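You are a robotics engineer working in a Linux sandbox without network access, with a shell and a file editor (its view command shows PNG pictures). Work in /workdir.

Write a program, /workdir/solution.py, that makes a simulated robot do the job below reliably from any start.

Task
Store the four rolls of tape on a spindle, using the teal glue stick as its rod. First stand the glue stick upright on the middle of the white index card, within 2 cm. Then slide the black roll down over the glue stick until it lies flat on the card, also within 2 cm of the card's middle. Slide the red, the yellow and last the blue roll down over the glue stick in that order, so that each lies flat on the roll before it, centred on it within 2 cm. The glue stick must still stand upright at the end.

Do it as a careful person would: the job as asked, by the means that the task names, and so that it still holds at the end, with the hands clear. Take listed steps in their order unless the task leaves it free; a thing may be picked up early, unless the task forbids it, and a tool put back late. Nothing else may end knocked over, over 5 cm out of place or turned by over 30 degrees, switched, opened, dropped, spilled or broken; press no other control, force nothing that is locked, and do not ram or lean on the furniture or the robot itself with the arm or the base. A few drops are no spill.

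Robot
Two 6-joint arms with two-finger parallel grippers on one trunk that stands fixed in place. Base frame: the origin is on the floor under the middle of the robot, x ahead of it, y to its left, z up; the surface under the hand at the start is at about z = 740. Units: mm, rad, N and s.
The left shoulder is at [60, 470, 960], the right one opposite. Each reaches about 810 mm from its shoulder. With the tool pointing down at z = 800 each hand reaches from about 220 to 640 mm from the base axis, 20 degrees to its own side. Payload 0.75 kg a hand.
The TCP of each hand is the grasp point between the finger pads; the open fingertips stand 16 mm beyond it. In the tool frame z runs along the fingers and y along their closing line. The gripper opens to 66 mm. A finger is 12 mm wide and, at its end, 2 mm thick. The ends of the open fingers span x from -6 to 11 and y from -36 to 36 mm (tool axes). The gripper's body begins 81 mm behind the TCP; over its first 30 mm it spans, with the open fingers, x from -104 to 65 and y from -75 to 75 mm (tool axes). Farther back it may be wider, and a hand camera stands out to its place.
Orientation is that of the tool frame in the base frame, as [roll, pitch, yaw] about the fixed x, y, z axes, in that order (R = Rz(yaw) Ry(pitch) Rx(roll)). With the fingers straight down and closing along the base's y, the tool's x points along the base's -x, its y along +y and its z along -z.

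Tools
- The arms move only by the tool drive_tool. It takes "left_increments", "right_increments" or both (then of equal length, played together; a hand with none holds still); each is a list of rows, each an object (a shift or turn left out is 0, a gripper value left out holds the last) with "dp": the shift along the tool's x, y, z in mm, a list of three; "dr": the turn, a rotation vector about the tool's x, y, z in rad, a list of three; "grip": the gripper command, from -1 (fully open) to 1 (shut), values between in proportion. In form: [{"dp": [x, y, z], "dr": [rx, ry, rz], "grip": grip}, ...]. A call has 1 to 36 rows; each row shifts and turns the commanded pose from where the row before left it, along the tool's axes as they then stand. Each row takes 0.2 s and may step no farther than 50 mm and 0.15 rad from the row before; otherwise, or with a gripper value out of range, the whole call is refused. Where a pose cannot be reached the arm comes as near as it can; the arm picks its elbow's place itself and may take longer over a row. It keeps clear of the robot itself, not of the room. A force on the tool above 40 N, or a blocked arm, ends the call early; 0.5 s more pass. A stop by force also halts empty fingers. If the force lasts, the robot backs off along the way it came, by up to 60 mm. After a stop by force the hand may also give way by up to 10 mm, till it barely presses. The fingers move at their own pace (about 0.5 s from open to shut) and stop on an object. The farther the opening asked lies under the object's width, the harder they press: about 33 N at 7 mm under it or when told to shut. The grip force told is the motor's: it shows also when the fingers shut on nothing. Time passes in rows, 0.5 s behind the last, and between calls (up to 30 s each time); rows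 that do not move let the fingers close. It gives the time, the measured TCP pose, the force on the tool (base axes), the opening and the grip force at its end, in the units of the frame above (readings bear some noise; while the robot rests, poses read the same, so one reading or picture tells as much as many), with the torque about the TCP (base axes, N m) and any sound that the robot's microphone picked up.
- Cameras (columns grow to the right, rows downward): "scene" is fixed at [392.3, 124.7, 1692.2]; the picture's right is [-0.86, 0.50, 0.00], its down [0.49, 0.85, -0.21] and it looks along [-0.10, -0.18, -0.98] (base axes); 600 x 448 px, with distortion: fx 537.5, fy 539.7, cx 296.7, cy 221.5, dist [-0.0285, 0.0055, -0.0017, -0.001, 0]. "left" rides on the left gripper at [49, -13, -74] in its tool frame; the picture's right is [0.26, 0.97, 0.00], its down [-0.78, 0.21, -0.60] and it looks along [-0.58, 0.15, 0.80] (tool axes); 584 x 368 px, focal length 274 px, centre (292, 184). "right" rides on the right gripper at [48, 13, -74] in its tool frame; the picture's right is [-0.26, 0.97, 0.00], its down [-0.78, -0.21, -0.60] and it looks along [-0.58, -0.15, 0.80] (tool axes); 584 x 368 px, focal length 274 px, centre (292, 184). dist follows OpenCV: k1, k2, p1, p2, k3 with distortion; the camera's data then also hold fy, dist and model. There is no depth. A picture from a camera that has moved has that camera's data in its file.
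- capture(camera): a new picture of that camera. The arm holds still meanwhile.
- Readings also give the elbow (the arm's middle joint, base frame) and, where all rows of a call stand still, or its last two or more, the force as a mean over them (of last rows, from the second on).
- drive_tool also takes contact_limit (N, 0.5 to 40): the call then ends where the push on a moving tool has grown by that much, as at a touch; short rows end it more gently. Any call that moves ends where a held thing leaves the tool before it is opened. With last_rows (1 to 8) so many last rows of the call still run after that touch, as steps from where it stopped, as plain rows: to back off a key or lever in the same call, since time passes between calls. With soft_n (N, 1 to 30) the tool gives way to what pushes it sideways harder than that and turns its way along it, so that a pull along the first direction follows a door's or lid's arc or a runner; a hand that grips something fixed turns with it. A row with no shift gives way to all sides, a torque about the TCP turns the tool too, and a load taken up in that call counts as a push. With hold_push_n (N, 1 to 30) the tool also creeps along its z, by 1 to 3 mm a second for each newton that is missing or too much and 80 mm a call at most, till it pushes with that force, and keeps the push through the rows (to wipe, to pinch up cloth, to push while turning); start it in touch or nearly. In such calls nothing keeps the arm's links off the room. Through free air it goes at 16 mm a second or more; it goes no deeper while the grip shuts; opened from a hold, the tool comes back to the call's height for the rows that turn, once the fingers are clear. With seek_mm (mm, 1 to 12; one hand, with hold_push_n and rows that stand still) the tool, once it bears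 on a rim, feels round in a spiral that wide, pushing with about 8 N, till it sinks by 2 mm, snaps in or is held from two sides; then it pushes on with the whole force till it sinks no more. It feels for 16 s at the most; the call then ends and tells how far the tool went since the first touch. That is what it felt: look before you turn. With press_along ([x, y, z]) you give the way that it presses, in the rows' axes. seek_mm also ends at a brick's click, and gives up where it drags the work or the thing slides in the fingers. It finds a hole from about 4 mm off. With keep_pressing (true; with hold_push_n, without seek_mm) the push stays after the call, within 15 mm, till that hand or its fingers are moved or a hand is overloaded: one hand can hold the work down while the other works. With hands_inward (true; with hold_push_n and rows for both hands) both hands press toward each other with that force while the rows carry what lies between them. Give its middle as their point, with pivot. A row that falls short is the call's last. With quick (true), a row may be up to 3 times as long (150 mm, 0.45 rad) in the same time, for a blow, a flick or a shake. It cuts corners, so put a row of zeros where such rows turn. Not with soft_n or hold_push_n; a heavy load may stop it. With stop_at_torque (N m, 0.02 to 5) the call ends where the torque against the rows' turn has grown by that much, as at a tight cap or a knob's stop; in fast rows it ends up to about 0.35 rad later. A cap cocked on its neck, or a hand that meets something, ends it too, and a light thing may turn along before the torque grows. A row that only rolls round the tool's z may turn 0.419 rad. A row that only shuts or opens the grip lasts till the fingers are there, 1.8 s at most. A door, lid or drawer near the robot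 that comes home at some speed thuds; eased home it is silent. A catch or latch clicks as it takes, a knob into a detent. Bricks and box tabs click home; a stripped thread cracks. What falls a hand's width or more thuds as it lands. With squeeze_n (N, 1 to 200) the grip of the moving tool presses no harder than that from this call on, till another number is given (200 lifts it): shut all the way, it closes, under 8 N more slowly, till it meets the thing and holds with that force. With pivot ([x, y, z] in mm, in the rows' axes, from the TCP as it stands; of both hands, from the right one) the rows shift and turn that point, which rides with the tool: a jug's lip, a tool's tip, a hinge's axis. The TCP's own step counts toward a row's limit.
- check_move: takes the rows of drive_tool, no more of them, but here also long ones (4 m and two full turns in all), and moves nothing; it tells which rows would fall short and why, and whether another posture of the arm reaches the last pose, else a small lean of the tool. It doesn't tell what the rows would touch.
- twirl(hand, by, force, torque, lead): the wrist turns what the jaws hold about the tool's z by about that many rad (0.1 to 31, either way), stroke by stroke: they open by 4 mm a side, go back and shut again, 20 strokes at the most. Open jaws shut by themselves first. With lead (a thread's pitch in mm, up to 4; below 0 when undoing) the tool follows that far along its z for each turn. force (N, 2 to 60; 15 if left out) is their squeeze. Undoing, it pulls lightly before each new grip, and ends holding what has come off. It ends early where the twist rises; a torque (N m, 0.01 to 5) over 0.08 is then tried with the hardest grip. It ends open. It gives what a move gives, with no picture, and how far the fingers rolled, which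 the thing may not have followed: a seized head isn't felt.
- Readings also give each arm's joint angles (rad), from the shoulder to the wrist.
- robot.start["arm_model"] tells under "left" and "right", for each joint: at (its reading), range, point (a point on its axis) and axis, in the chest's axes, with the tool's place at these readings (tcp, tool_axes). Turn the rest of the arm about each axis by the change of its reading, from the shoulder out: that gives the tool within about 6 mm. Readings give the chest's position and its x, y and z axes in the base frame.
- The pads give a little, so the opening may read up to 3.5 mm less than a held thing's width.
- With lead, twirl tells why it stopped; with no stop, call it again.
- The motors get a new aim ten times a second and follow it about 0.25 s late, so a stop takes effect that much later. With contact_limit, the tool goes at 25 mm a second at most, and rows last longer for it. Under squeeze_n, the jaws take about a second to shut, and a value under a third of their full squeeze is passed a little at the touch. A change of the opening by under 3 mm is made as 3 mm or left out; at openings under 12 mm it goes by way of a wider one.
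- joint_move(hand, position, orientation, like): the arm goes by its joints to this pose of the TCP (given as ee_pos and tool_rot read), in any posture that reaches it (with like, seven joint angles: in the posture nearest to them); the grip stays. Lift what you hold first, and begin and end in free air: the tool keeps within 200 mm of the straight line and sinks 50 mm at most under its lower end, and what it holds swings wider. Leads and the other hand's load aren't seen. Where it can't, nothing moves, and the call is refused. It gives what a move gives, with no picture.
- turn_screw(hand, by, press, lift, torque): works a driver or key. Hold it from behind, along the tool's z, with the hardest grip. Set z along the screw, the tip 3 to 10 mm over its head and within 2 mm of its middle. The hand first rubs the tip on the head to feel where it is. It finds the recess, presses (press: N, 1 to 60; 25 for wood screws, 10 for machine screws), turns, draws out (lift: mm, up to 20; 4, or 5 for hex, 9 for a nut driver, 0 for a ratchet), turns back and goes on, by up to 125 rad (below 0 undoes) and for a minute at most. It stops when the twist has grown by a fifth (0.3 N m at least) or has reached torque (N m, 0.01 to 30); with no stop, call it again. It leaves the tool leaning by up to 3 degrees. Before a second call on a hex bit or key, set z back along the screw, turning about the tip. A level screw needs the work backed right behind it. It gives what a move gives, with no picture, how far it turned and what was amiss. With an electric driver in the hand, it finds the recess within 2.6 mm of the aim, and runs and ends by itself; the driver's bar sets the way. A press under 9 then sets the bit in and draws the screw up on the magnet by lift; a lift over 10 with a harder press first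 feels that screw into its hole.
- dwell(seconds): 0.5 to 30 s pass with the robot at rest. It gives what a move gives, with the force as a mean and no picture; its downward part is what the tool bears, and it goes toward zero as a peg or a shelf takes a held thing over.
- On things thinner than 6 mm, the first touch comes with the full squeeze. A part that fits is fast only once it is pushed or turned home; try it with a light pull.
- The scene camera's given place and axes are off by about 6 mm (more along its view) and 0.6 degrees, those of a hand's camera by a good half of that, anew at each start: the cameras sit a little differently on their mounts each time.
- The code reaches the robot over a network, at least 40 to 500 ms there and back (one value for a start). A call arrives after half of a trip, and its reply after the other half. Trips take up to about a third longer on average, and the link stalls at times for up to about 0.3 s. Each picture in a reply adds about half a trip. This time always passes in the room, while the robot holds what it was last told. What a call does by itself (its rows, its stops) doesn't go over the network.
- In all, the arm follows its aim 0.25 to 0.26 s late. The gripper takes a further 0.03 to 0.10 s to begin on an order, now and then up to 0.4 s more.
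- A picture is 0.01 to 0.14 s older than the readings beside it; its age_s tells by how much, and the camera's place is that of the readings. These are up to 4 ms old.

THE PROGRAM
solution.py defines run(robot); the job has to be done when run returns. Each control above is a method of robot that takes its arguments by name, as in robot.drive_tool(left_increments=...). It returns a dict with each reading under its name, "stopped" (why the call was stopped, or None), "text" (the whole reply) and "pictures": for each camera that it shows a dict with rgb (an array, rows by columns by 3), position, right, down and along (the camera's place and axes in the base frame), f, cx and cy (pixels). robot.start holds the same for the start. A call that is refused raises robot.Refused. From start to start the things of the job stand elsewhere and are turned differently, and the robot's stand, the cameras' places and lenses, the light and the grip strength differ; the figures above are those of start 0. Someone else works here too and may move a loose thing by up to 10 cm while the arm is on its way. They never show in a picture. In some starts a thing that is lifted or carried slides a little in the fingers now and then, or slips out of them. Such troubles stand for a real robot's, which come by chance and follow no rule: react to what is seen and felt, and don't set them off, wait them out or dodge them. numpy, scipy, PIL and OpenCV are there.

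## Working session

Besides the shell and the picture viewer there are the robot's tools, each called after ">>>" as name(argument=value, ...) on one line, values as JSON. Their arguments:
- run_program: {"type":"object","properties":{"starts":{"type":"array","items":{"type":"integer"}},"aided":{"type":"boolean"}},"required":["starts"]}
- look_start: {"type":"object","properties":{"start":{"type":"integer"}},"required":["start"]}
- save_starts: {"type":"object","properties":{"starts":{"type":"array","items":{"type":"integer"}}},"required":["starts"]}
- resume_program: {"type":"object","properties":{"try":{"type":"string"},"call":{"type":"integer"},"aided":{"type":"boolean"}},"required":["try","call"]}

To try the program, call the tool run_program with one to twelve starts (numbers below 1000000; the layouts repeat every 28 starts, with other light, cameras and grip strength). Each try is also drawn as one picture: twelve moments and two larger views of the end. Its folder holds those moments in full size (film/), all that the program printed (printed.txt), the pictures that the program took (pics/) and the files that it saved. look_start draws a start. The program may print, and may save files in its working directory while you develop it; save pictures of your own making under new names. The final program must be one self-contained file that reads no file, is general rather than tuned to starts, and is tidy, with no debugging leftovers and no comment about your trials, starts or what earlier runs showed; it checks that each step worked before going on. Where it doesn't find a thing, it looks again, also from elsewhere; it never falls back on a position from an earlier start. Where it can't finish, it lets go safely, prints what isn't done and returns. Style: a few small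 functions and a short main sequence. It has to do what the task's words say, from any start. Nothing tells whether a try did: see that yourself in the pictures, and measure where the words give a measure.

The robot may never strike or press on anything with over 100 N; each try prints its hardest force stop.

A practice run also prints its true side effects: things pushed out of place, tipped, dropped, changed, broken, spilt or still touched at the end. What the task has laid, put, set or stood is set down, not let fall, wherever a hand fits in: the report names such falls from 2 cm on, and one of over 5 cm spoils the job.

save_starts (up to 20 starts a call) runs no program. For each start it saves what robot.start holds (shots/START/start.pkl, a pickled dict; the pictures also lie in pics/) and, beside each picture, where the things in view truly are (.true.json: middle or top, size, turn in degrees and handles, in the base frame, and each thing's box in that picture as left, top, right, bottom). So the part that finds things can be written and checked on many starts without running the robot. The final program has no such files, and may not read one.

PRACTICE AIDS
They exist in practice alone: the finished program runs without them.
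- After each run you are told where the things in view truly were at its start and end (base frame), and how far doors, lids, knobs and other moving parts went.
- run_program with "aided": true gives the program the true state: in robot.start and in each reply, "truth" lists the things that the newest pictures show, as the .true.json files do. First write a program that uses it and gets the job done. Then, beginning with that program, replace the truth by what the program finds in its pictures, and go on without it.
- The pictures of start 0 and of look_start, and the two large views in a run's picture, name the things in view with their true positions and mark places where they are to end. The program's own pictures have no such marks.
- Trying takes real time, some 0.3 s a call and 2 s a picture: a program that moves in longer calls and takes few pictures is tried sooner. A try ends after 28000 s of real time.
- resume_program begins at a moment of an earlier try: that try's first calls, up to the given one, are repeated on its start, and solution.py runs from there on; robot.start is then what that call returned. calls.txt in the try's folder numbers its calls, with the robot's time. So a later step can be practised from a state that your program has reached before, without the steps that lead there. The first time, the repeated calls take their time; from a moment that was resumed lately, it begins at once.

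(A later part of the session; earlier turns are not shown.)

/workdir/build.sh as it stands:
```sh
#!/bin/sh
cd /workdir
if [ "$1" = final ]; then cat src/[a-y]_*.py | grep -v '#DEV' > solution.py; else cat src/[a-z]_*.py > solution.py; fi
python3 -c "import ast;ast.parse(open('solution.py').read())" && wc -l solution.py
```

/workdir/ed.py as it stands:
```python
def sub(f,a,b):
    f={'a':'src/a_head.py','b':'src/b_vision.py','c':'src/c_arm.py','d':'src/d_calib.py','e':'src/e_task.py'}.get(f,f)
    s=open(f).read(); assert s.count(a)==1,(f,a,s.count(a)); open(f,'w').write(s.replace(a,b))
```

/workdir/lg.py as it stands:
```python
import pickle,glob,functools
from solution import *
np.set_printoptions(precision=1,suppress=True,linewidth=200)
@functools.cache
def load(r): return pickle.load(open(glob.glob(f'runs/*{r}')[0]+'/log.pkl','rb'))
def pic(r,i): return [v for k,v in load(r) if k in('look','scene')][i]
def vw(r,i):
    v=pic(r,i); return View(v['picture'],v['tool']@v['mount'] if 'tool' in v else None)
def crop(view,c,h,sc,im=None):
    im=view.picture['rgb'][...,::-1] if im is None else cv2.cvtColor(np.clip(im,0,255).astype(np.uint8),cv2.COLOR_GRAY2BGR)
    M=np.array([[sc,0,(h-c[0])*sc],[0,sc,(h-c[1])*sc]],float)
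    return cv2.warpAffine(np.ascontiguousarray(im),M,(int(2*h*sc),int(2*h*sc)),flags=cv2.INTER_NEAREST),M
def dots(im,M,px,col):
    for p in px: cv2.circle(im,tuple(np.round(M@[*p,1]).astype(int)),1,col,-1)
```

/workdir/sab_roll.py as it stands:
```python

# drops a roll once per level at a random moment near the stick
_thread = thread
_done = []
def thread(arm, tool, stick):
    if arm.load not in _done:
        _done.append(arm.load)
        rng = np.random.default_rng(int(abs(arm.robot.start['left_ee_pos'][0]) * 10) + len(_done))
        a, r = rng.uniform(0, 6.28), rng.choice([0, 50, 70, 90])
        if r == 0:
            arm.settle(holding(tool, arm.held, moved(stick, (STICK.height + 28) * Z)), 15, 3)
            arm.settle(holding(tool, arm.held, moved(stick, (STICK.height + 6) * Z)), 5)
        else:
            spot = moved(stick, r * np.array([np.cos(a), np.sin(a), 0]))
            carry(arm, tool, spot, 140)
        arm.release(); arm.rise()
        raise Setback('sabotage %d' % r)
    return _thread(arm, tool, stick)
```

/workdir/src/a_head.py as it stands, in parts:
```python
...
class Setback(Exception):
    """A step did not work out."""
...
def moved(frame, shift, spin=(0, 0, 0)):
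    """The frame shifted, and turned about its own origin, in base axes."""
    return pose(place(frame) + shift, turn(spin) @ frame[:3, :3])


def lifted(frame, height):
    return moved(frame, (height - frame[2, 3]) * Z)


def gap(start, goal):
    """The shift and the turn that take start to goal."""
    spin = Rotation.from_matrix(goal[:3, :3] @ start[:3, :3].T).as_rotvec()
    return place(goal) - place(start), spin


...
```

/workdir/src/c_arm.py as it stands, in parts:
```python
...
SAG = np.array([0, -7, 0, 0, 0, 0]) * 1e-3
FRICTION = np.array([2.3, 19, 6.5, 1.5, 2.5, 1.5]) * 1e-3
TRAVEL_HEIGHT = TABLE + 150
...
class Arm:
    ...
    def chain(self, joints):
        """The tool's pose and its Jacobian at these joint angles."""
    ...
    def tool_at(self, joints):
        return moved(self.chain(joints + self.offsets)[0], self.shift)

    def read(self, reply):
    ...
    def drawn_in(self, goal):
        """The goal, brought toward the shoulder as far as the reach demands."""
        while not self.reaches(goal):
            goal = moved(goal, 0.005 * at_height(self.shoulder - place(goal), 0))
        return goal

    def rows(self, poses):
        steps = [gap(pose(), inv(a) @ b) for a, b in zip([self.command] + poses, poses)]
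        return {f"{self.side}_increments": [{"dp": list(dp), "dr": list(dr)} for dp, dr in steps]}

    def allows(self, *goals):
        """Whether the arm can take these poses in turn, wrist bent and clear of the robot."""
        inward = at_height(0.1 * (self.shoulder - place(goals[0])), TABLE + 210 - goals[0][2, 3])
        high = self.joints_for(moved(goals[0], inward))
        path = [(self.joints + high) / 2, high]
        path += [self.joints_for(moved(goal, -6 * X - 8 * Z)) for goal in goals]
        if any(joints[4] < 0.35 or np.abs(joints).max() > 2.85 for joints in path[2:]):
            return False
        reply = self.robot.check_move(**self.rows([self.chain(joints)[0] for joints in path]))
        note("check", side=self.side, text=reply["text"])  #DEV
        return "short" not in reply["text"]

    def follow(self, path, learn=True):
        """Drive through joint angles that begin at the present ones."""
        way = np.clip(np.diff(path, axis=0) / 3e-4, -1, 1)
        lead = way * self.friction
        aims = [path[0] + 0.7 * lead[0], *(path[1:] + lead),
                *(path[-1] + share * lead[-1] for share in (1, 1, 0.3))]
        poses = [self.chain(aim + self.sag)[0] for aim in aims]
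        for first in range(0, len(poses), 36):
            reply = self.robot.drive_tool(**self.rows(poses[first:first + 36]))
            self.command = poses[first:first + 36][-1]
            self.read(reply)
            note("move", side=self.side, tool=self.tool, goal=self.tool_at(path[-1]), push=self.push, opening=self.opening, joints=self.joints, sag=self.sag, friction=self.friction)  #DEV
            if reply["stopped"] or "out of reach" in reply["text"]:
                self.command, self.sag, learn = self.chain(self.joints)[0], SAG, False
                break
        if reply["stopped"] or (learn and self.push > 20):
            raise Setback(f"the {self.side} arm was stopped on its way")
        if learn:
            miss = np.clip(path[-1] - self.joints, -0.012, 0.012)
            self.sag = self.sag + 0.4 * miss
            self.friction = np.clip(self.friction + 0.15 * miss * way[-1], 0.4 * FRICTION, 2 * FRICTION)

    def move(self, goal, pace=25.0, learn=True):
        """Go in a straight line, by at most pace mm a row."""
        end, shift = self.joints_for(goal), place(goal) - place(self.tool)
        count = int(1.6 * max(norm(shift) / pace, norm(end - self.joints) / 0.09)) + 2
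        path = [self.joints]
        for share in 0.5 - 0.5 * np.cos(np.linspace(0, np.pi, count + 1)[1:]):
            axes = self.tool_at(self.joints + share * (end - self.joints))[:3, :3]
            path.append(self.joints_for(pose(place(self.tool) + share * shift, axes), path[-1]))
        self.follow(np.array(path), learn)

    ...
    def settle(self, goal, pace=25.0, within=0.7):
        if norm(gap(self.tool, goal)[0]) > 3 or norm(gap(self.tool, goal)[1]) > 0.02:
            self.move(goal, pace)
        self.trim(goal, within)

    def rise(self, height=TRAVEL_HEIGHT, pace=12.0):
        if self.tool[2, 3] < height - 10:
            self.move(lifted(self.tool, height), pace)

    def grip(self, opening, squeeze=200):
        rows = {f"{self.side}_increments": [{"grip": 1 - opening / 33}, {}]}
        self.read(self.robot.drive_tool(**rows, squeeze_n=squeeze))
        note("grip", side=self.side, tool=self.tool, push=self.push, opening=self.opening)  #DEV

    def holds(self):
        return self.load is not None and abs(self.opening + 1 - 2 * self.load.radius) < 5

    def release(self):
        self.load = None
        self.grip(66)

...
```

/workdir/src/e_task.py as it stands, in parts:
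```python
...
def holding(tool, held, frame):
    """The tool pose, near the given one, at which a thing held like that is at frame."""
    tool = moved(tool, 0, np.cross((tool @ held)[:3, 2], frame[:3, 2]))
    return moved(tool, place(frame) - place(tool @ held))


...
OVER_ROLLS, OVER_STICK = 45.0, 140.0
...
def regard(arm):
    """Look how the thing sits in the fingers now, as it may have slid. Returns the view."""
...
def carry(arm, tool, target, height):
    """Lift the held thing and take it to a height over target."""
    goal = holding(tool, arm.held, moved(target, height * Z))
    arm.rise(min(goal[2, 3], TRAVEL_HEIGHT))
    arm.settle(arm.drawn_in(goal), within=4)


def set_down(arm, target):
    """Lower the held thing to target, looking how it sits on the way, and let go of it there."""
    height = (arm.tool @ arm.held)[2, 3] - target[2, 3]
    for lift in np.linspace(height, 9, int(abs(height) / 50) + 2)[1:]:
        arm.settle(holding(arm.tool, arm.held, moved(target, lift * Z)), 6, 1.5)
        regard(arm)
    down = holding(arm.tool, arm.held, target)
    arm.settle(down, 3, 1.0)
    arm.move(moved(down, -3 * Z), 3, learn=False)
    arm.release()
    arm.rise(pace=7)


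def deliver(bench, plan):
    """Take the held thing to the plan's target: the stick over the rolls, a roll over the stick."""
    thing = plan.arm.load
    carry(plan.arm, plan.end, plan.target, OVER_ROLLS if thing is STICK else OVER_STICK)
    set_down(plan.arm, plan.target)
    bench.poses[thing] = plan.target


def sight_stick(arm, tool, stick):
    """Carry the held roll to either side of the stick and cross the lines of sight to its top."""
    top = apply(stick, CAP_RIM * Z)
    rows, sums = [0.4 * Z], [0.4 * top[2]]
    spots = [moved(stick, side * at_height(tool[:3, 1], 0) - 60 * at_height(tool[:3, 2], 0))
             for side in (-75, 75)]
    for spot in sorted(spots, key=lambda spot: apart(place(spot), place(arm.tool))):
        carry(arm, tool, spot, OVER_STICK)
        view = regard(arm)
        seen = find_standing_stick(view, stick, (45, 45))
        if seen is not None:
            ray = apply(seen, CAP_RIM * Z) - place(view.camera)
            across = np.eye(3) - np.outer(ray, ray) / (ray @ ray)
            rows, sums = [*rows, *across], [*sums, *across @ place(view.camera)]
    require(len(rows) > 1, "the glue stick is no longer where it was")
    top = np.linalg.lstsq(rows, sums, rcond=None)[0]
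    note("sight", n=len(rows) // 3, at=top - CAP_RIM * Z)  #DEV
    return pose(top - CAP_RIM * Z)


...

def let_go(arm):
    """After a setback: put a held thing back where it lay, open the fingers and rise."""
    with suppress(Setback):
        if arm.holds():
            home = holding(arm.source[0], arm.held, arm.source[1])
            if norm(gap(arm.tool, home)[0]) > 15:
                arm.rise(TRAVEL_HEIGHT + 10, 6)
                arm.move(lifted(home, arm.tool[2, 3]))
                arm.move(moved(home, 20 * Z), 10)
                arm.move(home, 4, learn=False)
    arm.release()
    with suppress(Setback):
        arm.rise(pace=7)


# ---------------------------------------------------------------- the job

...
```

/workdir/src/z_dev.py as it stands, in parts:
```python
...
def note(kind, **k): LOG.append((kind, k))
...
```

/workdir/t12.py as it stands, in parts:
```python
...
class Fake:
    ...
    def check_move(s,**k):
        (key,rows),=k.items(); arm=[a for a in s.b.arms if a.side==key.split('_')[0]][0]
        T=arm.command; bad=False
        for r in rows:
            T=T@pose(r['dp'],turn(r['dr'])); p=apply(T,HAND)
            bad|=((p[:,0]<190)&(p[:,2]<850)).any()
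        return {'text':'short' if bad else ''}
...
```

>>> run_program(starts=[15,17,35,38,31,37], aided=true)

```text
start 15: the program ran to its end; ended at 175 s after 70 calls; force stops 0; side effects: none; picture: runs/016_start15/film.png
truly, at the start (base frame, mm): glue stick middle [420.0, 50.0, 781.0], turned -90.0 degrees; index card middle [310.0, -42.0, 740.0], turned -93.0 degrees; insulating tape roll middle [433.0, -151.0, 749.0], turned -123.0 degrees; insulating tape roll middle [441.0, -283.0, 749.0], turned 165.0 degrees; insulating tape roll middle [260.0, -173.0, 749.0], turned 74.0 degrees; insulating tape roll middle [297.0, 172.0, 749.0], turned 170.0 degrees; glue stick cap middle [420.0, 50.0, 820.0], turned -90.0 degrees; kitchen scale tare button middle [528.0, -171.0, 759.0], slid to -0.0 (shut 0.0, open 2.0); large gear wheel middle [545.0, 109.0, 825.0], turned -90.0 degrees; large gear wheel middle [541.0, 155.0, 825.0], turned -90.0 degrees; kitchen scale middle [610.0, -110.0, 749.0], turned -86.0 degrees; large gear wheel middle [573.0, 134.0, 825.0], turned -90.0 degrees; five-hole strut middle [546.0, 225.0, 826.0], turned 10.0 degrees; five-hole strut middle [545.0, 241.0, 826.0], turned 7.0 degrees; five-hole strut middle [544.0, 257.0, 826.0], turned 4.0 degrees; dust cloth middle [543.0, -526.0, 741.0], its own corners [[447.0, -432.0, 741.0], [445.0, -619.0, 742.0], [632.0, -613.0, 744.0], [634.0, -426.0, 743.0]], 95% lying open
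truly, at the end (base frame, mm): glue stick middle [310.0, -42.0, 781.0], turned -135.0 degrees; index card middle [310.0, -42.0, 740.0], turned -93.0 degrees; insulating tape roll middle [433.0, -151.0, 749.0], turned -123.0 degrees; insulating tape roll middle [441.0, -283.0, 749.0], turned 165.0 degrees; insulating tape roll middle [260.0, -173.0, 749.0], turned 74.0 degrees; insulating tape roll middle [297.0, 172.0, 749.0], turned 170.0 degrees; plastic bag middle [534.0, 376.0, 886.0]; dust cloth middle [543.0, -526.0, 741.0], its own corners [[447.0, -432.0, 741.0], [445.0, -619.0, 742.0], [632.0, -613.0, 744.0], [634.0, -426.0, 743.0]], 95% lying open; five-hole strut middle [544.0, 257.0, 826.0], turned 4.0 degrees; five-hole strut middle [545.0, 241.0, 826.0], turned 7.0 degrees; five-hole strut middle [546.0, 225.0, 826.0], turned 10.0 degrees; sorting tray middle [627.0, 272.0, 840.0], turned -86.0 degrees; parts tub middle [627.0, 272.0, 805.0], turned -86.0 degrees; large gear wheel middle [541.0, 155.0, 825.0], turned -90.0 degrees; bent strut middle [642.0, 239.0, 836.0], turned 91.0 degrees; three-hole strut middle [645.0, 233.0, 834.0], turned -154.0 degrees
truly, parts that move: kitchen scale tare button slides from 0 (shut) to 2 (open) mm: -0 at the start, -0 to -0 on the way, -0 at the end; computer power button slides from 0 (shut) to 2 (open) mm: -0 at the start, -0 to -0 on the way, -0 at the end

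start 17: the program ran to its end; ended at 175 s after 70 calls; force stops 0; side effects: none; picture: runs/016_start17/film.png
truly, at the start (base frame, mm): glue stick middle [470.0, 100.0, 781.0], turned -90.0 degrees; index card middle [335.0, 37.0, 740.0], turned 83.0 degrees; insulating tape roll middle [486.0, -111.0, 749.0], turned 89.0 degrees; insulating tape roll middle [465.0, -282.0, 749.0], turned 24.0 degrees; insulating tape roll middle [325.0, -163.0, 749.0], turned -2.0 degrees; insulating tape roll middle [442.0, 267.0, 749.0], turned 134.0 degrees; glue stick cap middle [470.0, 100.0, 820.0], turned -90.0 degrees; large gear wheel middle [591.0, 205.0, 825.0], turned -90.0 degrees; large gear wheel middle [595.0, 159.0, 825.0], turned -90.0 degrees; five-hole strut middle [596.0, 275.0, 826.0], turned 10.0 degrees; five-hole strut middle [595.0, 291.0, 826.0], turned 7.0 degrees; large gear wheel middle [623.0, 184.0, 825.0], turned -90.0 degrees; five-hole strut middle [594.0, 307.0, 826.0], turned 4.0 degrees; plastic bag middle [584.0, 426.0, 886.0]; square axle middle [676.0, 299.0, 828.0], turned 121.0 degrees; kitchen scale tare button middle [578.0, -121.0, 759.0], slid to -0.0 (shut 0.0, open 2.0)
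truly, at the end (base frame, mm): glue stick middle [334.0, 38.0, 781.0], turned -136.0 degrees; index card middle [335.0, 37.0, 740.0], turned 82.0 degrees; insulating tape roll middle [486.0, -111.0, 749.0], turned 89.0 degrees; insulating tape roll middle [465.0, -282.0, 749.0], turned 24.0 degrees; insulating tape roll middle [325.0, -163.0, 749.0], turned -2.0 degrees; insulating tape roll middle [442.0, 267.0, 749.0], turned 134.0 degrees; plastic bag middle [584.0, 426.0, 886.0]; computer power button middle [699.0, -500.0, 970.0], slid to -0.0 (shut 0.0, open 2.0); dust cloth middle [593.0, -476.0, 741.0], its own corners [[497.0, -382.0, 741.0], [496.0, -569.0, 742.0], [682.0, -563.0, 744.0], [684.0, -376.0, 743.0]], 95% lying open; five-hole strut middle [594.0, 307.0, 826.0], turned 4.0 degrees; five-hole strut middle [595.0, 291.0, 826.0], turned 7.0 degrees; five-hole strut middle [596.0, 275.0, 826.0], turned 10.0 degrees; sorting tray middle [677.0, 322.0, 840.0], turned -86.0 degrees; large gear wheel middle [591.0, 205.0, 825.0], turned -90.0 degrees; square axle middle [676.0, 299.0, 828.0], turned 121.0 degrees; parts tub middle [677.0, 322.0, 805.0], turned -86.0 degrees
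truly, parts that move: kitchen scale tare button slides from 0 (shut) to 2 (open) mm: -0 at the start, -0 to -0 on the way, -0 at the end; computer power button slides from 0 (shut) to 2 (open) mm: -0 at the start, -0 to -0 on the way, -0 at the end

start 35: the program ran to its end; ended at 300 s after 113 calls; force stops 0; side effects: none; picture: runs/016_start35/film.png
truly, at the start (base frame, mm): glue stick middle [420.0, 150.0, 781.0], turned -90.0 degrees; index card middle [296.0, 72.0, 740.0], turned 91.0 degrees; insulating tape roll middle [442.0, -31.0, 749.0], turned -94.0 degrees; insulating tape roll middle [404.0, -249.0, 749.0], turned -46.0 degrees; insulating tape roll middle [285.0, -65.0, 749.0], turned 138.0 degrees; insulating tape roll middle [279.0, 237.0, 749.0], turned -169.0 degrees; glue stick cap middle [420.0, 150.0, 820.0], turned -90.0 degrees; large gear wheel middle [545.0, 209.0, 825.0], turned -90.0 degrees; large gear wheel middle [541.0, 255.0, 825.0], turned -90.0 degrees; large gear wheel middle [573.0, 234.0, 825.0], turned -90.0 degrees; five-hole strut middle [546.0, 325.0, 826.0], turned 10.0 degrees; five-hole strut middle [545.0, 341.0, 826.0], turned 7.0 degrees; five-hole strut middle [544.0, 357.0, 826.0], turned 4.0 degrees; three-hole strut middle [620.0, 336.0, 826.0], turned 103.0 degrees; plastic bag middle [534.0, 476.0, 886.0]; kitchen scale tare button middle [528.0, -71.0, 759.0], slid to -0.0 (shut 0.0, open 2.0)
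truly, at the end (base frame, mm): glue stick middle [297.0, 72.0, 781.0], turned -165.0 degrees; index card middle [296.0, 72.0, 740.0], turned 91.0 degrees; insulating tape roll middle [442.0, -31.0, 749.0], turned -94.0 degrees; insulating tape roll middle [404.0, -249.0, 749.0], turned -46.0 degrees; insulating tape roll middle [285.0, -65.0, 749.0], turned 138.0 degrees; insulating tape roll middle [279.0, 237.0, 749.0], turned -169.0 degrees; plastic bag middle [534.0, 476.0, 886.0]; large gear wheel middle [522.0, 515.0, 825.0], turned -90.0 degrees; five-hole strut middle [544.0, 357.0, 826.0], turned 4.0 degrees; five-hole strut middle [545.0, 341.0, 826.0], turned 7.0 degrees; five-hole strut middle [546.0, 325.0, 826.0], turned 10.0 degrees; computer power button middle [649.0, -450.0, 970.0], slid to -0.0 (shut 0.0, open 2.0); small model wheel middle [625.0, 497.0, 831.0], turned -90.0 degrees; dust cloth middle [543.0, -426.0, 741.0], its own corners [[447.0, -332.0, 741.0], [446.0, -519.0, 742.0], [632.0, -513.0, 744.0], [634.0, -326.0, 743.0]], 95% lying open; joining pin middle [625.0, 528.0, 824.0], turned 24.0 degrees; sorting tray middle [627.0, 372.0, 840.0], turned -86.0 degrees
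truly, parts that move: kitchen scale tare button slides from 0 (shut) to 2 (open) mm: -0 at the start, -0 to -0 on the way, -0 at the end; computer power button slides from 0 (shut) to 2 (open) mm: -0 at the start, -0 to -0 on the way, -0 at the end
setback: the left arm was stopped on its way

start 38: the program ran to its end; ended at 187 s after 74 calls; force stops 0; side effects: none; picture: runs/016_start38/film.png
truly, at the start (base frame, mm): glue stick middle [420.0, 50.0, 781.0], turned -90.0 degrees; index card middle [406.0, -42.0, 740.0], turned -180.0 degrees; insulating tape roll middle [434.0, -142.0, 749.0], turned 98.0 degrees; insulating tape roll middle [337.0, -381.0, 749.0], turned -135.0 degrees; insulating tape roll middle [256.0, -177.0, 749.0], turned -30.0 degrees; insulating tape roll middle [290.0, 49.0, 749.0], turned 85.0 degrees; glue stick cap middle [420.0, 50.0, 820.0], turned -90.0 degrees; large gear wheel middle [545.0, 109.0, 825.0], turned -90.0 degrees; large gear wheel middle [541.0, 155.0, 825.0], turned -90.0 degrees; large gear wheel middle [573.0, 134.0, 825.0], turned -90.0 degrees; five-hole strut middle [546.0, 225.0, 826.0], turned 10.0 degrees; dust cloth middle [543.0, -526.0, 741.0], its own corners [[447.0, -432.0, 741.0], [445.0, -619.0, 742.0], [632.0, -613.0, 744.0], [634.0, -426.0, 743.0]], 95% lying open; kitchen scale tare button middle [528.0, -171.0, 759.0], slid to -0.0 (shut 0.0, open 2.0); five-hole strut middle [545.0, 241.0, 826.0], turned 7.0 degrees; five-hole strut middle [544.0, 257.0, 826.0], turned 4.0 degrees; four-hole strut middle [666.0, 105.0, 826.0], turned 2.0 degrees
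truly, at the end (base frame, mm): glue stick middle [407.0, -43.0, 781.0], turned -135.0 degrees; index card middle [406.0, -42.0, 740.0], turned -180.0 degrees; insulating tape roll middle [434.0, -142.0, 749.0], turned 98.0 degrees; insulating tape roll middle [337.0, -381.0, 749.0], turned -135.0 degrees; insulating tape roll middle [256.0, -177.0, 749.0], turned -30.0 degrees; insulating tape roll middle [290.0, 49.0, 749.0], turned 85.0 degrees; plastic bag middle [534.0, 376.0, 886.0]; large gear wheel middle [522.0, 415.0, 825.0], turned -90.0 degrees; dust cloth middle [543.0, -526.0, 741.0], its own corners [[447.0, -432.0, 741.0], [445.0, -619.0, 742.0], [632.0, -613.0, 744.0], [634.0, -426.0, 743.0]], 95% lying open; small model wheel middle [625.0, 397.0, 831.0], turned -90.0 degrees; five-hole strut middle [544.0, 257.0, 826.0], turned 4.0 degrees; five-hole strut middle [545.0, 241.0, 826.0], turned 7.0 degrees; five-hole strut middle [546.0, 225.0, 826.0], turned 10.0 degrees; three-hole strut middle [652.0, 394.0, 826.0], turned -86.0 degrees; sorting tray middle [627.0, 272.0, 840.0], turned -86.0 degrees; square axle middle [692.0, 400.0, 834.0], turned -154.0 degrees
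truly, parts that move: kitchen scale tare button slides from 0 (shut) to 2 (open) mm: -0 at the start, -0 to -0 on the way, -0 at the end; computer power button slides from 0 (shut) to 2 (open) mm: -0 at the start, -0 to -0 on the way, -0 at the end

start 31: the program ran to its end; ended at 180 s after 71 calls; force stops 0; side effects: none; picture: runs/016_start31/film.png
truly, at the start (base frame, mm): glue stick middle [370.0, 50.0, 781.0], turned -90.0 degrees; index card middle [254.0, -98.0, 740.0], turned -77.0 degrees; insulating tape roll middle [355.0, -141.0, 749.0], turned 135.0 degrees; insulating tape roll middle [338.0, -281.0, 749.0], turned 163.0 degrees; insulating tape roll middle [242.0, -222.0, 749.0], turned 156.0 degrees; insulating tape roll middle [302.0, 209.0, 749.0], turned 15.0 degrees; glue stick cap middle [370.0, 50.0, 820.0], turned -90.0 degrees; large gear wheel middle [495.0, 109.0, 825.0], turned -90.0 degrees; large gear wheel middle [491.0, 155.0, 825.0], turned -90.0 degrees; large gear wheel middle [523.0, 134.0, 825.0], turned -90.0 degrees; five-hole strut middle [496.0, 225.0, 826.0], turned 10.0 degrees; square axle middle [629.0, 122.0, 831.0], turned 47.0 degrees; bent strut middle [628.0, 120.0, 826.0], turned 125.0 degrees; bent strut middle [631.0, 162.0, 834.0], turned -44.0 degrees; three-hole strut middle [595.0, 233.0, 834.0], turned -154.0 degrees; bent strut middle [592.0, 239.0, 836.0], turned 91.0 degrees
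truly, at the end (base frame, mm): glue stick middle [256.0, -95.0, 781.0], turned -93.0 degrees; index card middle [254.0, -98.0, 740.0], turned -77.0 degrees; insulating tape roll middle [355.0, -141.0, 749.0], turned 135.0 degrees; insulating tape roll middle [338.0, -281.0, 749.0], turned 163.0 degrees; insulating tape roll middle [242.0, -222.0, 749.0], turned 156.0 degrees; insulating tape roll middle [302.0, 209.0, 749.0], turned 15.0 degrees; plastic bag middle [484.0, 376.0, 886.0]; large gear wheel middle [472.0, 415.0, 825.0], turned -90.0 degrees; computer power button middle [599.0, -550.0, 970.0], slid to -0.0 (shut 0.0, open 2.0); dust cloth middle [493.0, -526.0, 741.0], its own corners [[397.0, -432.0, 741.0], [396.0, -619.0, 742.0], [582.0, -613.0, 744.0], [584.0, -426.0, 743.0]], 95% lying open; small model wheel middle [575.0, 397.0, 831.0], turned -90.0 degrees; five-hole strut middle [494.0, 257.0, 826.0], turned 4.0 degrees; five-hole strut middle [495.0, 241.0, 826.0], turned 7.0 degrees; five-hole strut middle [496.0, 225.0, 826.0], turned 10.0 degrees; three-hole strut middle [638.0, 421.0, 826.0], turned -8.0 degrees; sorting tray middle [577.0, 272.0, 840.0], turned -86.0 degrees
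truly, parts that move: kitchen scale tare button slides from 0 (shut) to 2 (open) mm: -0 at the start, -0 to -0 on the way, -0 at the end; computer power button slides from 0 (shut) to 2 (open) mm: -0 at the start, -0 to -0 on the way, -0 at the end

start 37: the program ran to its end; ended at 175 s after 70 calls; force stops 0; side effects: none; picture: runs/016_start37/film.png
truly, at the start (base frame, mm): glue stick middle [420.0, 100.0, 781.0], turned -90.0 degrees; index card middle [399.0, -32.0, 740.0], turned 12.0 degrees; insulating tape roll middle [399.0, -133.0, 749.0], turned 78.0 degrees; insulating tape roll middle [484.0, -268.0, 749.0], turned 52.0 degrees; insulating tape roll middle [311.0, -164.0, 749.0], turned -81.0 degrees; insulating tape roll middle [257.0, 42.0, 749.0], turned -24.0 degrees; glue stick cap middle [420.0, 100.0, 820.0], turned -90.0 degrees; large gear wheel middle [545.0, 159.0, 825.0], turned -90.0 degrees; large gear wheel middle [541.0, 205.0, 825.0], turned -90.0 degrees; large gear wheel middle [573.0, 184.0, 825.0], turned -90.0 degrees; five-hole strut middle [546.0, 275.0, 826.0], turned 10.0 degrees; kitchen scale tare button middle [528.0, -121.0, 759.0], slid to -0.0 (shut 0.0, open 2.0); five-hole strut middle [545.0, 291.0, 826.0], turned 7.0 degrees; bent strut middle [642.0, 289.0, 836.0], turned 91.0 degrees; sorting tray middle [627.0, 322.0, 840.0], turned -86.0 degrees; bent strut middle [680.0, 271.0, 837.0], turned -75.0 degrees
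truly, at the end (base frame, mm): glue stick middle [399.0, -31.0, 781.0], turned -136.0 degrees; index card middle [399.0, -32.0, 740.0], turned 12.0 degrees; insulating tape roll middle [399.0, -133.0, 749.0], turned 78.0 degrees; insulating tape roll middle [484.0, -268.0, 749.0], turned 52.0 degrees; insulating tape roll middle [311.0, -164.0, 749.0], turned -81.0 degrees; insulating tape roll middle [257.0, 42.0, 749.0], turned -24.0 degrees; dust cloth middle [543.0, -476.0, 741.0], its own corners [[447.0, -382.0, 741.0], [445.0, -569.0, 742.0], [632.0, -563.0, 744.0], [634.0, -376.0, 743.0]], 95% lying open; sorting tray middle [627.0, 322.0, 840.0], turned -86.0 degrees; parts tub middle [627.0, 322.0, 805.0], turned -86.0 degrees
truly, parts that move: kitchen scale tare button slides from 0 (shut) to 2 (open) mm: -0 at the start, -0 to -0 on the way, -0 at the end; computer power button slides from 0 (shut) to 2 (open) mm: -0 at the start, -0 to -0 on the way, -0 at the end
```

```bash
cd /workdir && ./build.sh; python3 rep.py 016; python3 - <<'E'
from lg import *
for d in sorted(glob.glob('runs/016*')):
    L=pickle.load(open(d+'/log.pkl','rb'))
    print(d[5:],[v['opening'] for k,v in L if k=='grip'][0],[(v['at'],v['axis']) for k,v in L if k=='held'],[round(float(v['share']),2) for k,v in L if k=='heldstick'])
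E
```

```text
1037 solution.py
016_start15 cal 6/0.6 6/0.5 Fmax 2.9 pics 22 | glue l t11 c19 slide#20 z55 [-1 0 4 -1 1]
016_start17 cal 6/0.8 6/0.7 Fmax 3.2 pics 22 | glue l t11 c19
016_start31 cal 6/0.7 5/0.6 Fmax 8.4 pics 21 | glue r t17 c24
016_start35 cal 5/0.5 6/1.0 Fmax 20.1 pics 26 | glue l t11 c19 !!c67#18 z63 the left arm was stopped on its way <73 w 1 (row 1: the arm can't take that pose from this posture; > | glue l t11 c19 slide#24 z56 [0 0 2 0 0]
016_start37 cal 6/0.6 5/0.6 Fmax 1.6 pics 21 | glue l t17 c24 slide#19 z59 [ 1 0 8 -1 0]
016_start38 cal 6/0.7 5/10.6 Fmax 5.4 pics 21 | glue l t17 c24
016_start15 23.4 [(array([10. ,  0.1, 44.9]), array([-10.5,  -0.8])), (array([ 9.3,  0.2, 48.8]), array([-11.4,   0. ]))] [0.57, 0.54]
016_start17 23.4 [(array([ 9. ,  0.1, 52. ]), array([-12.1,   0.5])), (array([ 9.1, -0.1, 50.8]), array([-11.5,   0.4]))] [0.64, 0.52]
016_start31 23.5 [(array([14.2,  0. , 46.9]), array([-17.6,  -0.2])), (array([14.7,  0.1, 47. ]), array([-17.3,  -0.2]))] [0.67, 0.51]
016_start35 23.5 [(array([10.6,  0. , 48.8]), array([-11.4,   0.2])), (array([ 9.6, -0.2, 49.7]), array([-11.3,   0.6])), (array([ 9.4, -0.1, 51.9]), array([-10.9,   0.2]))] [0.76, 0.75, 0.54]
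016_start37 23.2 [(array([14.4, -0.1, 48.8]), array([-16.2,  -0.8])), (array([15.3,  0.4, 57.3]), array([-16.9,  -0.6]))] [0.56, 0.44]
016_start38 23.5 [(array([13.9,  0.2, 45. ]), array([-17.3,  -0.1])), (array([13.8,  0.2, 45. ]), array([-17.1,  -0.4]))] [0.65, 0.45]
```

```bash
cd /workdir && python3 show.py 016_start35 look,roll,card,scene,check,heldstick,stick 47 80 | cut -c1-170; python3 show.py 016_start37 look,roll,card,scene,check,heldstick,stick 54 68 | cut -c1-110;python3 - <<'E'
from lg import *
np.set_printoptions(precision=3)
for k,v in load('016_start35'):
    if k=='call': n=v['n']
    if k=='move' and 54<n<76: print(n,v['side'][0],v['joints'],v['sag'])
E
```

```text
47 plan #14 thing glue stick side left cost 2.09 tilt 11.46 checks 2 clear 19.49 q0 [ 0.8 0.6 1.7 -0.1 0.7 0.6] q1 [1. 0.5 1.8 0. 0.6 0. ]
48 move l [383.9 165.8 951. ] err [ 1. 1.1 -0.6] F 2.5 w 66.1 t 132.8
49 truth tick[420, 150, 781] t0 roll[442, -31, 749] t0 roll[404, -249, 749] t0 roll[285, -65, 749] t0 roll[279, 237, 749] t0
50 move l [418.3 156.6 881.5] err [ 2. 1.5 -0.2] F 0.5 w 66.1 t 137.5
51 truth tick[420, 150, 781] t0 roll[442, -31, 749] t0 roll[404, -249, 749] t0 roll[285, -65, 749] t0 roll[279, 237, 749] t0
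52 move l [430.7 153.7 858.5] err [ 0.8 0.8 -0.2] F -1.7 w 66.1 t 141.0
53 truth tick[420, 150, 781] t0 roll[442, -31, 749] t0 roll[404, -249, 749] t0 roll[285, -65, 749] t0 roll[279, 237, 749] t0
54 move l [431.6 154.3 790.7] err [-0.3 0.5 0.6] F 1.1 w 66.1 t 145.2
55 grip [432.1 153.6 790.7] F 2.8 w 23.5 t 146.8
56 truth tick[420, 149, 781] t0 roll[442, -31, 749] t0 roll[404, -249, 749] t0 roll[285, -65, 749] t0 roll[279, 237, 749] t0
56 held #18 at [10.6 0. 48.8] axis [-11.4 0.2]
57 move l [430.6 155. 827.7] err [ 1.5 -1.5 7.2] F -5.4 w 23.5 t 150.5
58 move l [309.2 76.8 831.7] err [-1.1 -0.9 3.2] F -3.3 w 23.5 t 154.9
59 move l [309.5 74.8 804.7] err [-1.3 1. -5.7] F 4.6 w 23.5 t 158.4
60 move l [310.1 73.7 804.9] err [-2. 2.1 -5.9] F 4.7 w 23.5 t 160.4
61 move l [310.1 73.6 804.8] err [-2. 2.2 -5.8] F 6.8 w 23.5 t 162.4
62 move l [310.4 73.5 804.5] err [-2.3 2.4 -5.6] F 9.0 w 23.5 t 164.4
63 move l [310.2 73.5 804.6] err [-2. 2.4 -5.6] F 11.6 w 23.5 t 166.4
64 move l [310.3 73.5 804.5] err [-2.2 2.4 -5.5] F 13.6 w 23.5 t 168.3
65 move l [310.3 73.6 804. ] err [-2.1 2.3 -5.1] F 14.1 w 23.5 t 170.6
66 move l [310.3 73.6 804. ] err [-2.1 2.3 -5. ] F 16.3 w 23.5 t 172.5
67 move l [310.3 73.5 803.7] err [-2.2 2.4 -4.7] F 20.1 w 23.5 t 174.6
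67 setback #18 text the left arm was stopped on its way
68 grip [ 330.2 -488.5 1010.1] F 0.1 w 66.1 t 175.8
69 move l [305.6 77.2 885.9] err [ 4.7 -3.7 14.1] F -2.5 w 23.5 t 182.8
70 move l [426.7 157.1 867.9] err [ 4.7 -2.6 18. ] F -1.2 w 23.5 t 187.0
71 move l [428.7 155.9 804.1] err [ 2.7 -1.4 5.9] F 7.3 w 23.5 t 190.8
72 move l [435.2 150.6 803.5] err [ -3.8 3.9 -13.5] F 19.3 w 23.5 t 193.8
73 call ["left hand out of reach, approached as far as the arm can: row 1 (row 1: the arm can't take that pose from this posture; short by 0.0 mm and 0.052 rad)"]
73 grip [435.3 150.8 803.9] F -0.5 w 66.1 t 196.3
74 move l [430.1 154.3 886. ] err [ 5.2 -3.5 4. ] F -2.0 w 66.1 t 202.1
75 move l [324.8 495.8 995.4] err [ 5.1 -6.9 14.6] F -0.8 w 66.1 t 208.9
76 truth tick[422, 147, 781] t0 roll[442, -31, 749] t0 roll[404, -249, 749] t0 roll[285, -65, 749] t0 roll[279, 237, 749] t0
78 plan #19 thing glue stick side left cost 2.3 tilt 11.46 checks 2 clear 19.49 q0 [ 0.8 0.6 1.6 -0.2 0.8 1.2] q1 [1. 0.5 1.8 0. 0.6 0. ]
79 move l [380. 144.5 939.3] err [ 6.9 -5.9 11. ] F -1.0 w 66.1 t 221.4
80 move l [379.9 143.2 938.8] err [ 7.1 -4.6 11.5] F -1.7 w 66.1 t 222.9
54 move l [433.2 102.4 793.3] err [-0.6 0.5 -2. ] F -0.1 w 66.0 t 134.8
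55 move l [432.7 102.7 793.2] err [-0.2 0.3 -0.1] F -1.7 w 66.0 t 136.7
56 grip [432.7 102.8 793.3] F -0.4 w 23.2 t 138.1
57 truth tick[420, 100, 781] t0 roll[399, -133, 749] t0 roll[484, -268, 749] t0 roll[311, -164, 749] t0 roll[2
57 held #18 at [14.4 -0.1 48.8] axis [-16.2 -0.8]
58 move l [431.6 103.4 831.9] err [ 1.2 -0.7 4. ] F -5.6 w 23.2 t 141.4
59 move l [414.9 -27.7 836.1] err [ 0.3 -0.6 -0.2] F 0.3 w 23.2 t 147.0
60 move l [416.4 -28.2 799.9] err [-1.2 -0.1 0. ] F 0.3 w 23.2 t 150.7
61 truth tick[401, -32, 783] t1 roll[399, -133, 749] t0 roll[484, -268, 749] t0 roll[311, -164, 749] t0 roll[2
61 held #19 at [15.3 0.4 57.3] axis [-16.9 -0.6]
62 move l [414.6 -27.4 799. ] err [-1.1 0.8 0.2] F -2.4 w 23.2 t 153.3
63 move l [413.7 -27. 798.9] err [-0.2 0.3 -0.3] F -2.0 w 23.2 t 155.1
64 move l [414.3 -27. 798.8] err [-0.8 0.4 -2.6] F 1.5 w 23.2 t 157.2
65 grip [414.5 -27.5 799. ] F -0.5 w 65.7 t 158.8
66 move l [412.7 -26.5 886. ] err [ 1.8 -1. 4. ] F -3.8 w 65.7 t 164.7
67 move l [ 328.2 488.7 1012.1] err [ 1.8 0.3 -2. ] F -5.5 w 65.7 t 172.5
68 move l [ 328.3 488.4 1012.4] err [ 1.7 0.7 -2.3] F -2.2 w 65.7 t 173.6
57 l [ 0.776  0.498  1.675 -0.134  0.77   0.604] [ 0.002 -0.004 -0.002 -0.002 -0.001  0.006]
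58 l [ 1.047  0.432  1.774 -0.013  0.702  0.016] [ 0.002 -0.008 -0.003 -0.001  0.001  0.004]
59 l [ 1.047  0.487  1.792 -0.008  0.619  0.017] [ 0.002 -0.011 -0.004  0.003  0.003  0.   ]
60 l [ 1.047  0.488  1.79  -0.01   0.616  0.016] [ 0.002 -0.006 -0.003  0.004  0.    -0.002]
61 l [ 1.048  0.489  1.788 -0.013  0.619  0.017] [ 0.003 -0.002 -0.002  0.005  0.001 -0.001]
62 l [ 1.047  0.489  1.792 -0.01   0.611  0.016] [ 0.003  0.003 -0.001  0.006  0.002 -0.002]
63 l [ 1.05   0.49   1.788 -0.018  0.617  0.024] [ 0.003  0.007  0.001  0.007  0.002 -0.001]
64 l [ 1.045  0.49   1.789 -0.003  0.616  0.01 ] [ 0.003  0.011  0.002  0.01   0.002 -0.005]
65 l [ 1.046  0.489  1.792 -0.006  0.61   0.014] [ 0.004  0.014  0.005  0.009  0.001 -0.004]
66 l [ 1.046  0.491  1.79  -0.005  0.614  0.012] [ 0.004  0.018  0.006  0.01   0.002 -0.006]
67 l [ 1.045  0.491  1.79  -0.002  0.612  0.007] [ 0.005  0.021  0.007  0.01   0.003 -0.005]
69 l [ 1.047  0.342  1.708  0.008  0.877 -0.006] [ 0.005  0.021  0.007  0.01   0.003 -0.005]
70 l [ 0.778  0.437  1.619 -0.115  0.923  0.578] [ 0.004  0.016  0.002  0.006  0.004 -0.   ]
71 l [ 0.779  0.544  1.686 -0.142  0.726  0.609] [ 0.003  0.012 -0.     0.004  0.003 -0.   ]
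72 l [ 0.777  0.546  1.691 -0.15   0.673  0.619] [ 0.003  0.007 -0.     0.004  0.     0.002]
74 l [ 0.778  0.365  1.685 -0.126  0.818  0.583] [ 0.003  0.007 -0.     0.004  0.     0.002]
75 l [-0.137 -0.357  2.146  0.069  1.287 -0.093] [ 0.002  0.012 -0.005  0.006  0.005 -0.001]
```

```bash
cd /workdir && python3 - <<'E'
from ed import sub
s=open('src/e_task.py').read()
a=s.index('def set_down('); b=s.index('def deliver(')
s=s[:a]+'''def lower(arm, tool, target, lift, pace, within):
    """Bring the held thing to lift mm over target, allowing for a slide on the way."""
    arm.move(holding(tool, arm.held, moved(target, lift * Z)), pace)
    regard(arm)
    arm.settle(holding(tool, arm.held, moved(target, lift * Z)), pace, within)


def set_down(arm, target):
    """Lower the held thing to target in stages, and let go of it once it rests there."""
    tool, height = arm.tool, (arm.tool @ arm.held)[2, 3] - target[2, 3]
    for lift in np.linspace(height, 9, int(abs(height) / 50) + 2)[1:]:
        lower(arm, tool, target, lift, 6, 1.5)
    lower(arm, tool, target, 0, 3, 1.0)
    arm.move(holding(tool, arm.held, moved(target, -3 * Z)), 3, learn=False)
    arm.release()
    arm.rise(pace=7)


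'''+s[b:]
a=s.index('def let_go('); b=s.index('# ---------------------------------------------------------------- the job')
s=s[:a]+'''def put_back(arm):
    """Return the held thing to where it was picked up."""
    with suppress(Setback):
        regard(arm)
    home = holding(arm.source[0], arm.held, arm.source[1])
    if norm(gap(arm.tool, home)[0]) > 15:
        arm.rise(TRAVEL_HEIGHT + 10, 6)
        arm.move(lifted(home, arm.tool[2, 3]))
        arm.move(moved(home, 20 * Z), 10)
        with suppress(Setback):
            arm.move(home, 4, learn=False)


def let_go(arm):
    """After a setback: put a held thing back, open the fingers and rise."""
    for _ in range(3):
        with suppress(Setback):
            if arm.holds():
                put_back(arm)
            break
    with suppress(Setback):
        arm.release()
        arm.rise(pace=7)


'''+s[b:]
open('src/e_task.py','w').write(s)
sub('e','''    arm.settle(arm.drawn_in(goal), within=4)
''','''    arm.settle(arm.drawn_in(goal), within=4)
    return regard(arm)
''')
sub('e','"""Lift the held thing and take it to a height over target."""','"""Lift the held thing and take it to a height over target. Returns the view from there."""')
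sub('e','''        carry(arm, tool, spot, OVER_STICK)
        view = regard(arm)
''','''        view = carry(arm, tool, spot, OVER_STICK)
''')
s=open('src/c_arm.py').read()
a=s.index('    def follow('); b=s.index('    def move(')
s=s[:a]+'''    def drive(self, rows, **options):
        try:
            reply = self.robot.drive_tool(**{f"{self.side}_increments": rows}, **options)
        except self.robot.Refused as refusal:
            raise Setback(f"a move of the {self.side} arm was refused") from refusal
        self.read(reply)
        return reply

    def follow(self, path, learn=True):
        """Drive through joint angles that begin at the present ones."""
        way = np.clip(np.diff(path, axis=0) / 3e-4, -1, 1)
        lead = way * self.friction
        aims = [path[0] + 0.7 * lead[0], *(path[1:] + lead),
                *(path[-1] + share * lead[-1] for share in (1, 1, 0.3))]
        poses = [self.chain(aim + self.sag)[0] for aim in aims]
        for first in range(0, len(poses), 36):
            reply = self.drive(self.rows(poses[first:first + 36]))
            self.command = poses[first:first + 36][-1]
            note("move", side=self.side, tool=self.tool, goal=self.tool_at(path[-1]), push=self.push, opening=self.opening, joints=self.joints, sag=self.sag, friction=self.friction)  #DEV
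            if reply["stopped"] or "out of reach" in reply["text"]:
                self.command, self.sag = self.chain(self.joints)[0], SAG
                raise Setback(f"the {self.side} arm was stopped on its way")
        if learn and self.push > 20:
            self.sag = SAG
            raise Setback(f"the {self.side} hand met something")
        if learn:
            miss = np.clip(path[-1] - self.joints, -0.012, 0.012)
            self.sag = self.sag + 0.4 * miss
            self.friction = np.clip(self.friction + 0.15 * miss * way[-1], 0.4 * FRICTION, 2 * FRICTION)

'''+s[b:]
open('src/c_arm.py','w').write(s)
sub('c','''        return {f"{self.side}_increments": [{"dp": list(dp), "dr": list(dr)} for dp, dr in steps]}''','''        return [{"dp": list(dp), "dr": list(dr)} for dp, dr in steps]''')
sub('c','''        reply = self.robot.check_move(**self.rows([self.chain(joints)[0] for joints in path]))''','''        rows = self.rows([self.chain(joints)[0] for joints in path])
        reply = self.robot.check_move(**{f"{self.side}_increments": rows})''')
sub('c','''        rows = {f"{self.side}_increments": [{"grip": 1 - opening / 33}, {}]}
        self.read(self.robot.drive_tool(**rows, squeeze_n=squeeze))''','''        self.drive([{"grip": 1 - opening / 33}, {}], squeeze_n=squeeze)''')
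E
./build.sh; python3 - <<'E'
import pickle,glob
for f in sorted(glob.glob('/workdir/runs/*/log.pkl')):
    try: L=pickle.load(open(f,'rb')); h=[(v['n'],t[:200]) for k,v in L if k=='call' for t in v['text'] if 'out of reach' in t]
    except Exception: continue
    for x in h: print(f[14:-8],x)
E
```

```text
1060 solution.py
010_start10 (136, 'right hand out of reach, approached as far as the arm can: row 5 (row 5: the arm is stretched; short by 3.0 mm and 0.017 rad)')
012_start28 (84, "right hand out of reach, approached as far as the arm can: row 35 (row 35: the arm can't take that pose from this posture; short by 19.0 mm and 0.087 rad)")
012_start28 (113, "right hand out of reach, approached as far as the arm can: row 1 (row 1: the arm can't take that pose from this posture; short by 24.0 mm and 0.087 rad)")
012_start28 (157, 'right hand out of reach, approached as far as the arm can: row 24 (row 24: joint 4 at its end (1 is at the shoulder); short by 12.0 mm and 0.035 rad)')
016_start35 (73, "left hand out of reach, approached as far as the arm can: row 1 (row 1: the arm can't take that pose from this posture; short by 0.0 mm and 0.052 rad)")
```

```bash
cd /workdir && python3 - <<'E'
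from ed import sub
sub('c','''                raise Setback(f"the {self.side} arm was stopped on its way")
''','''                if reply["stopped"] or norm(gap(self.tool, self.tool_at(path[-1]))[0]) > 20:
                    raise Setback(f"the {self.side} arm was stopped on its way")
                return
''')
E
./build.sh; cat sab_roll.py >> solution.py
```

```text
1062 solution.py
```

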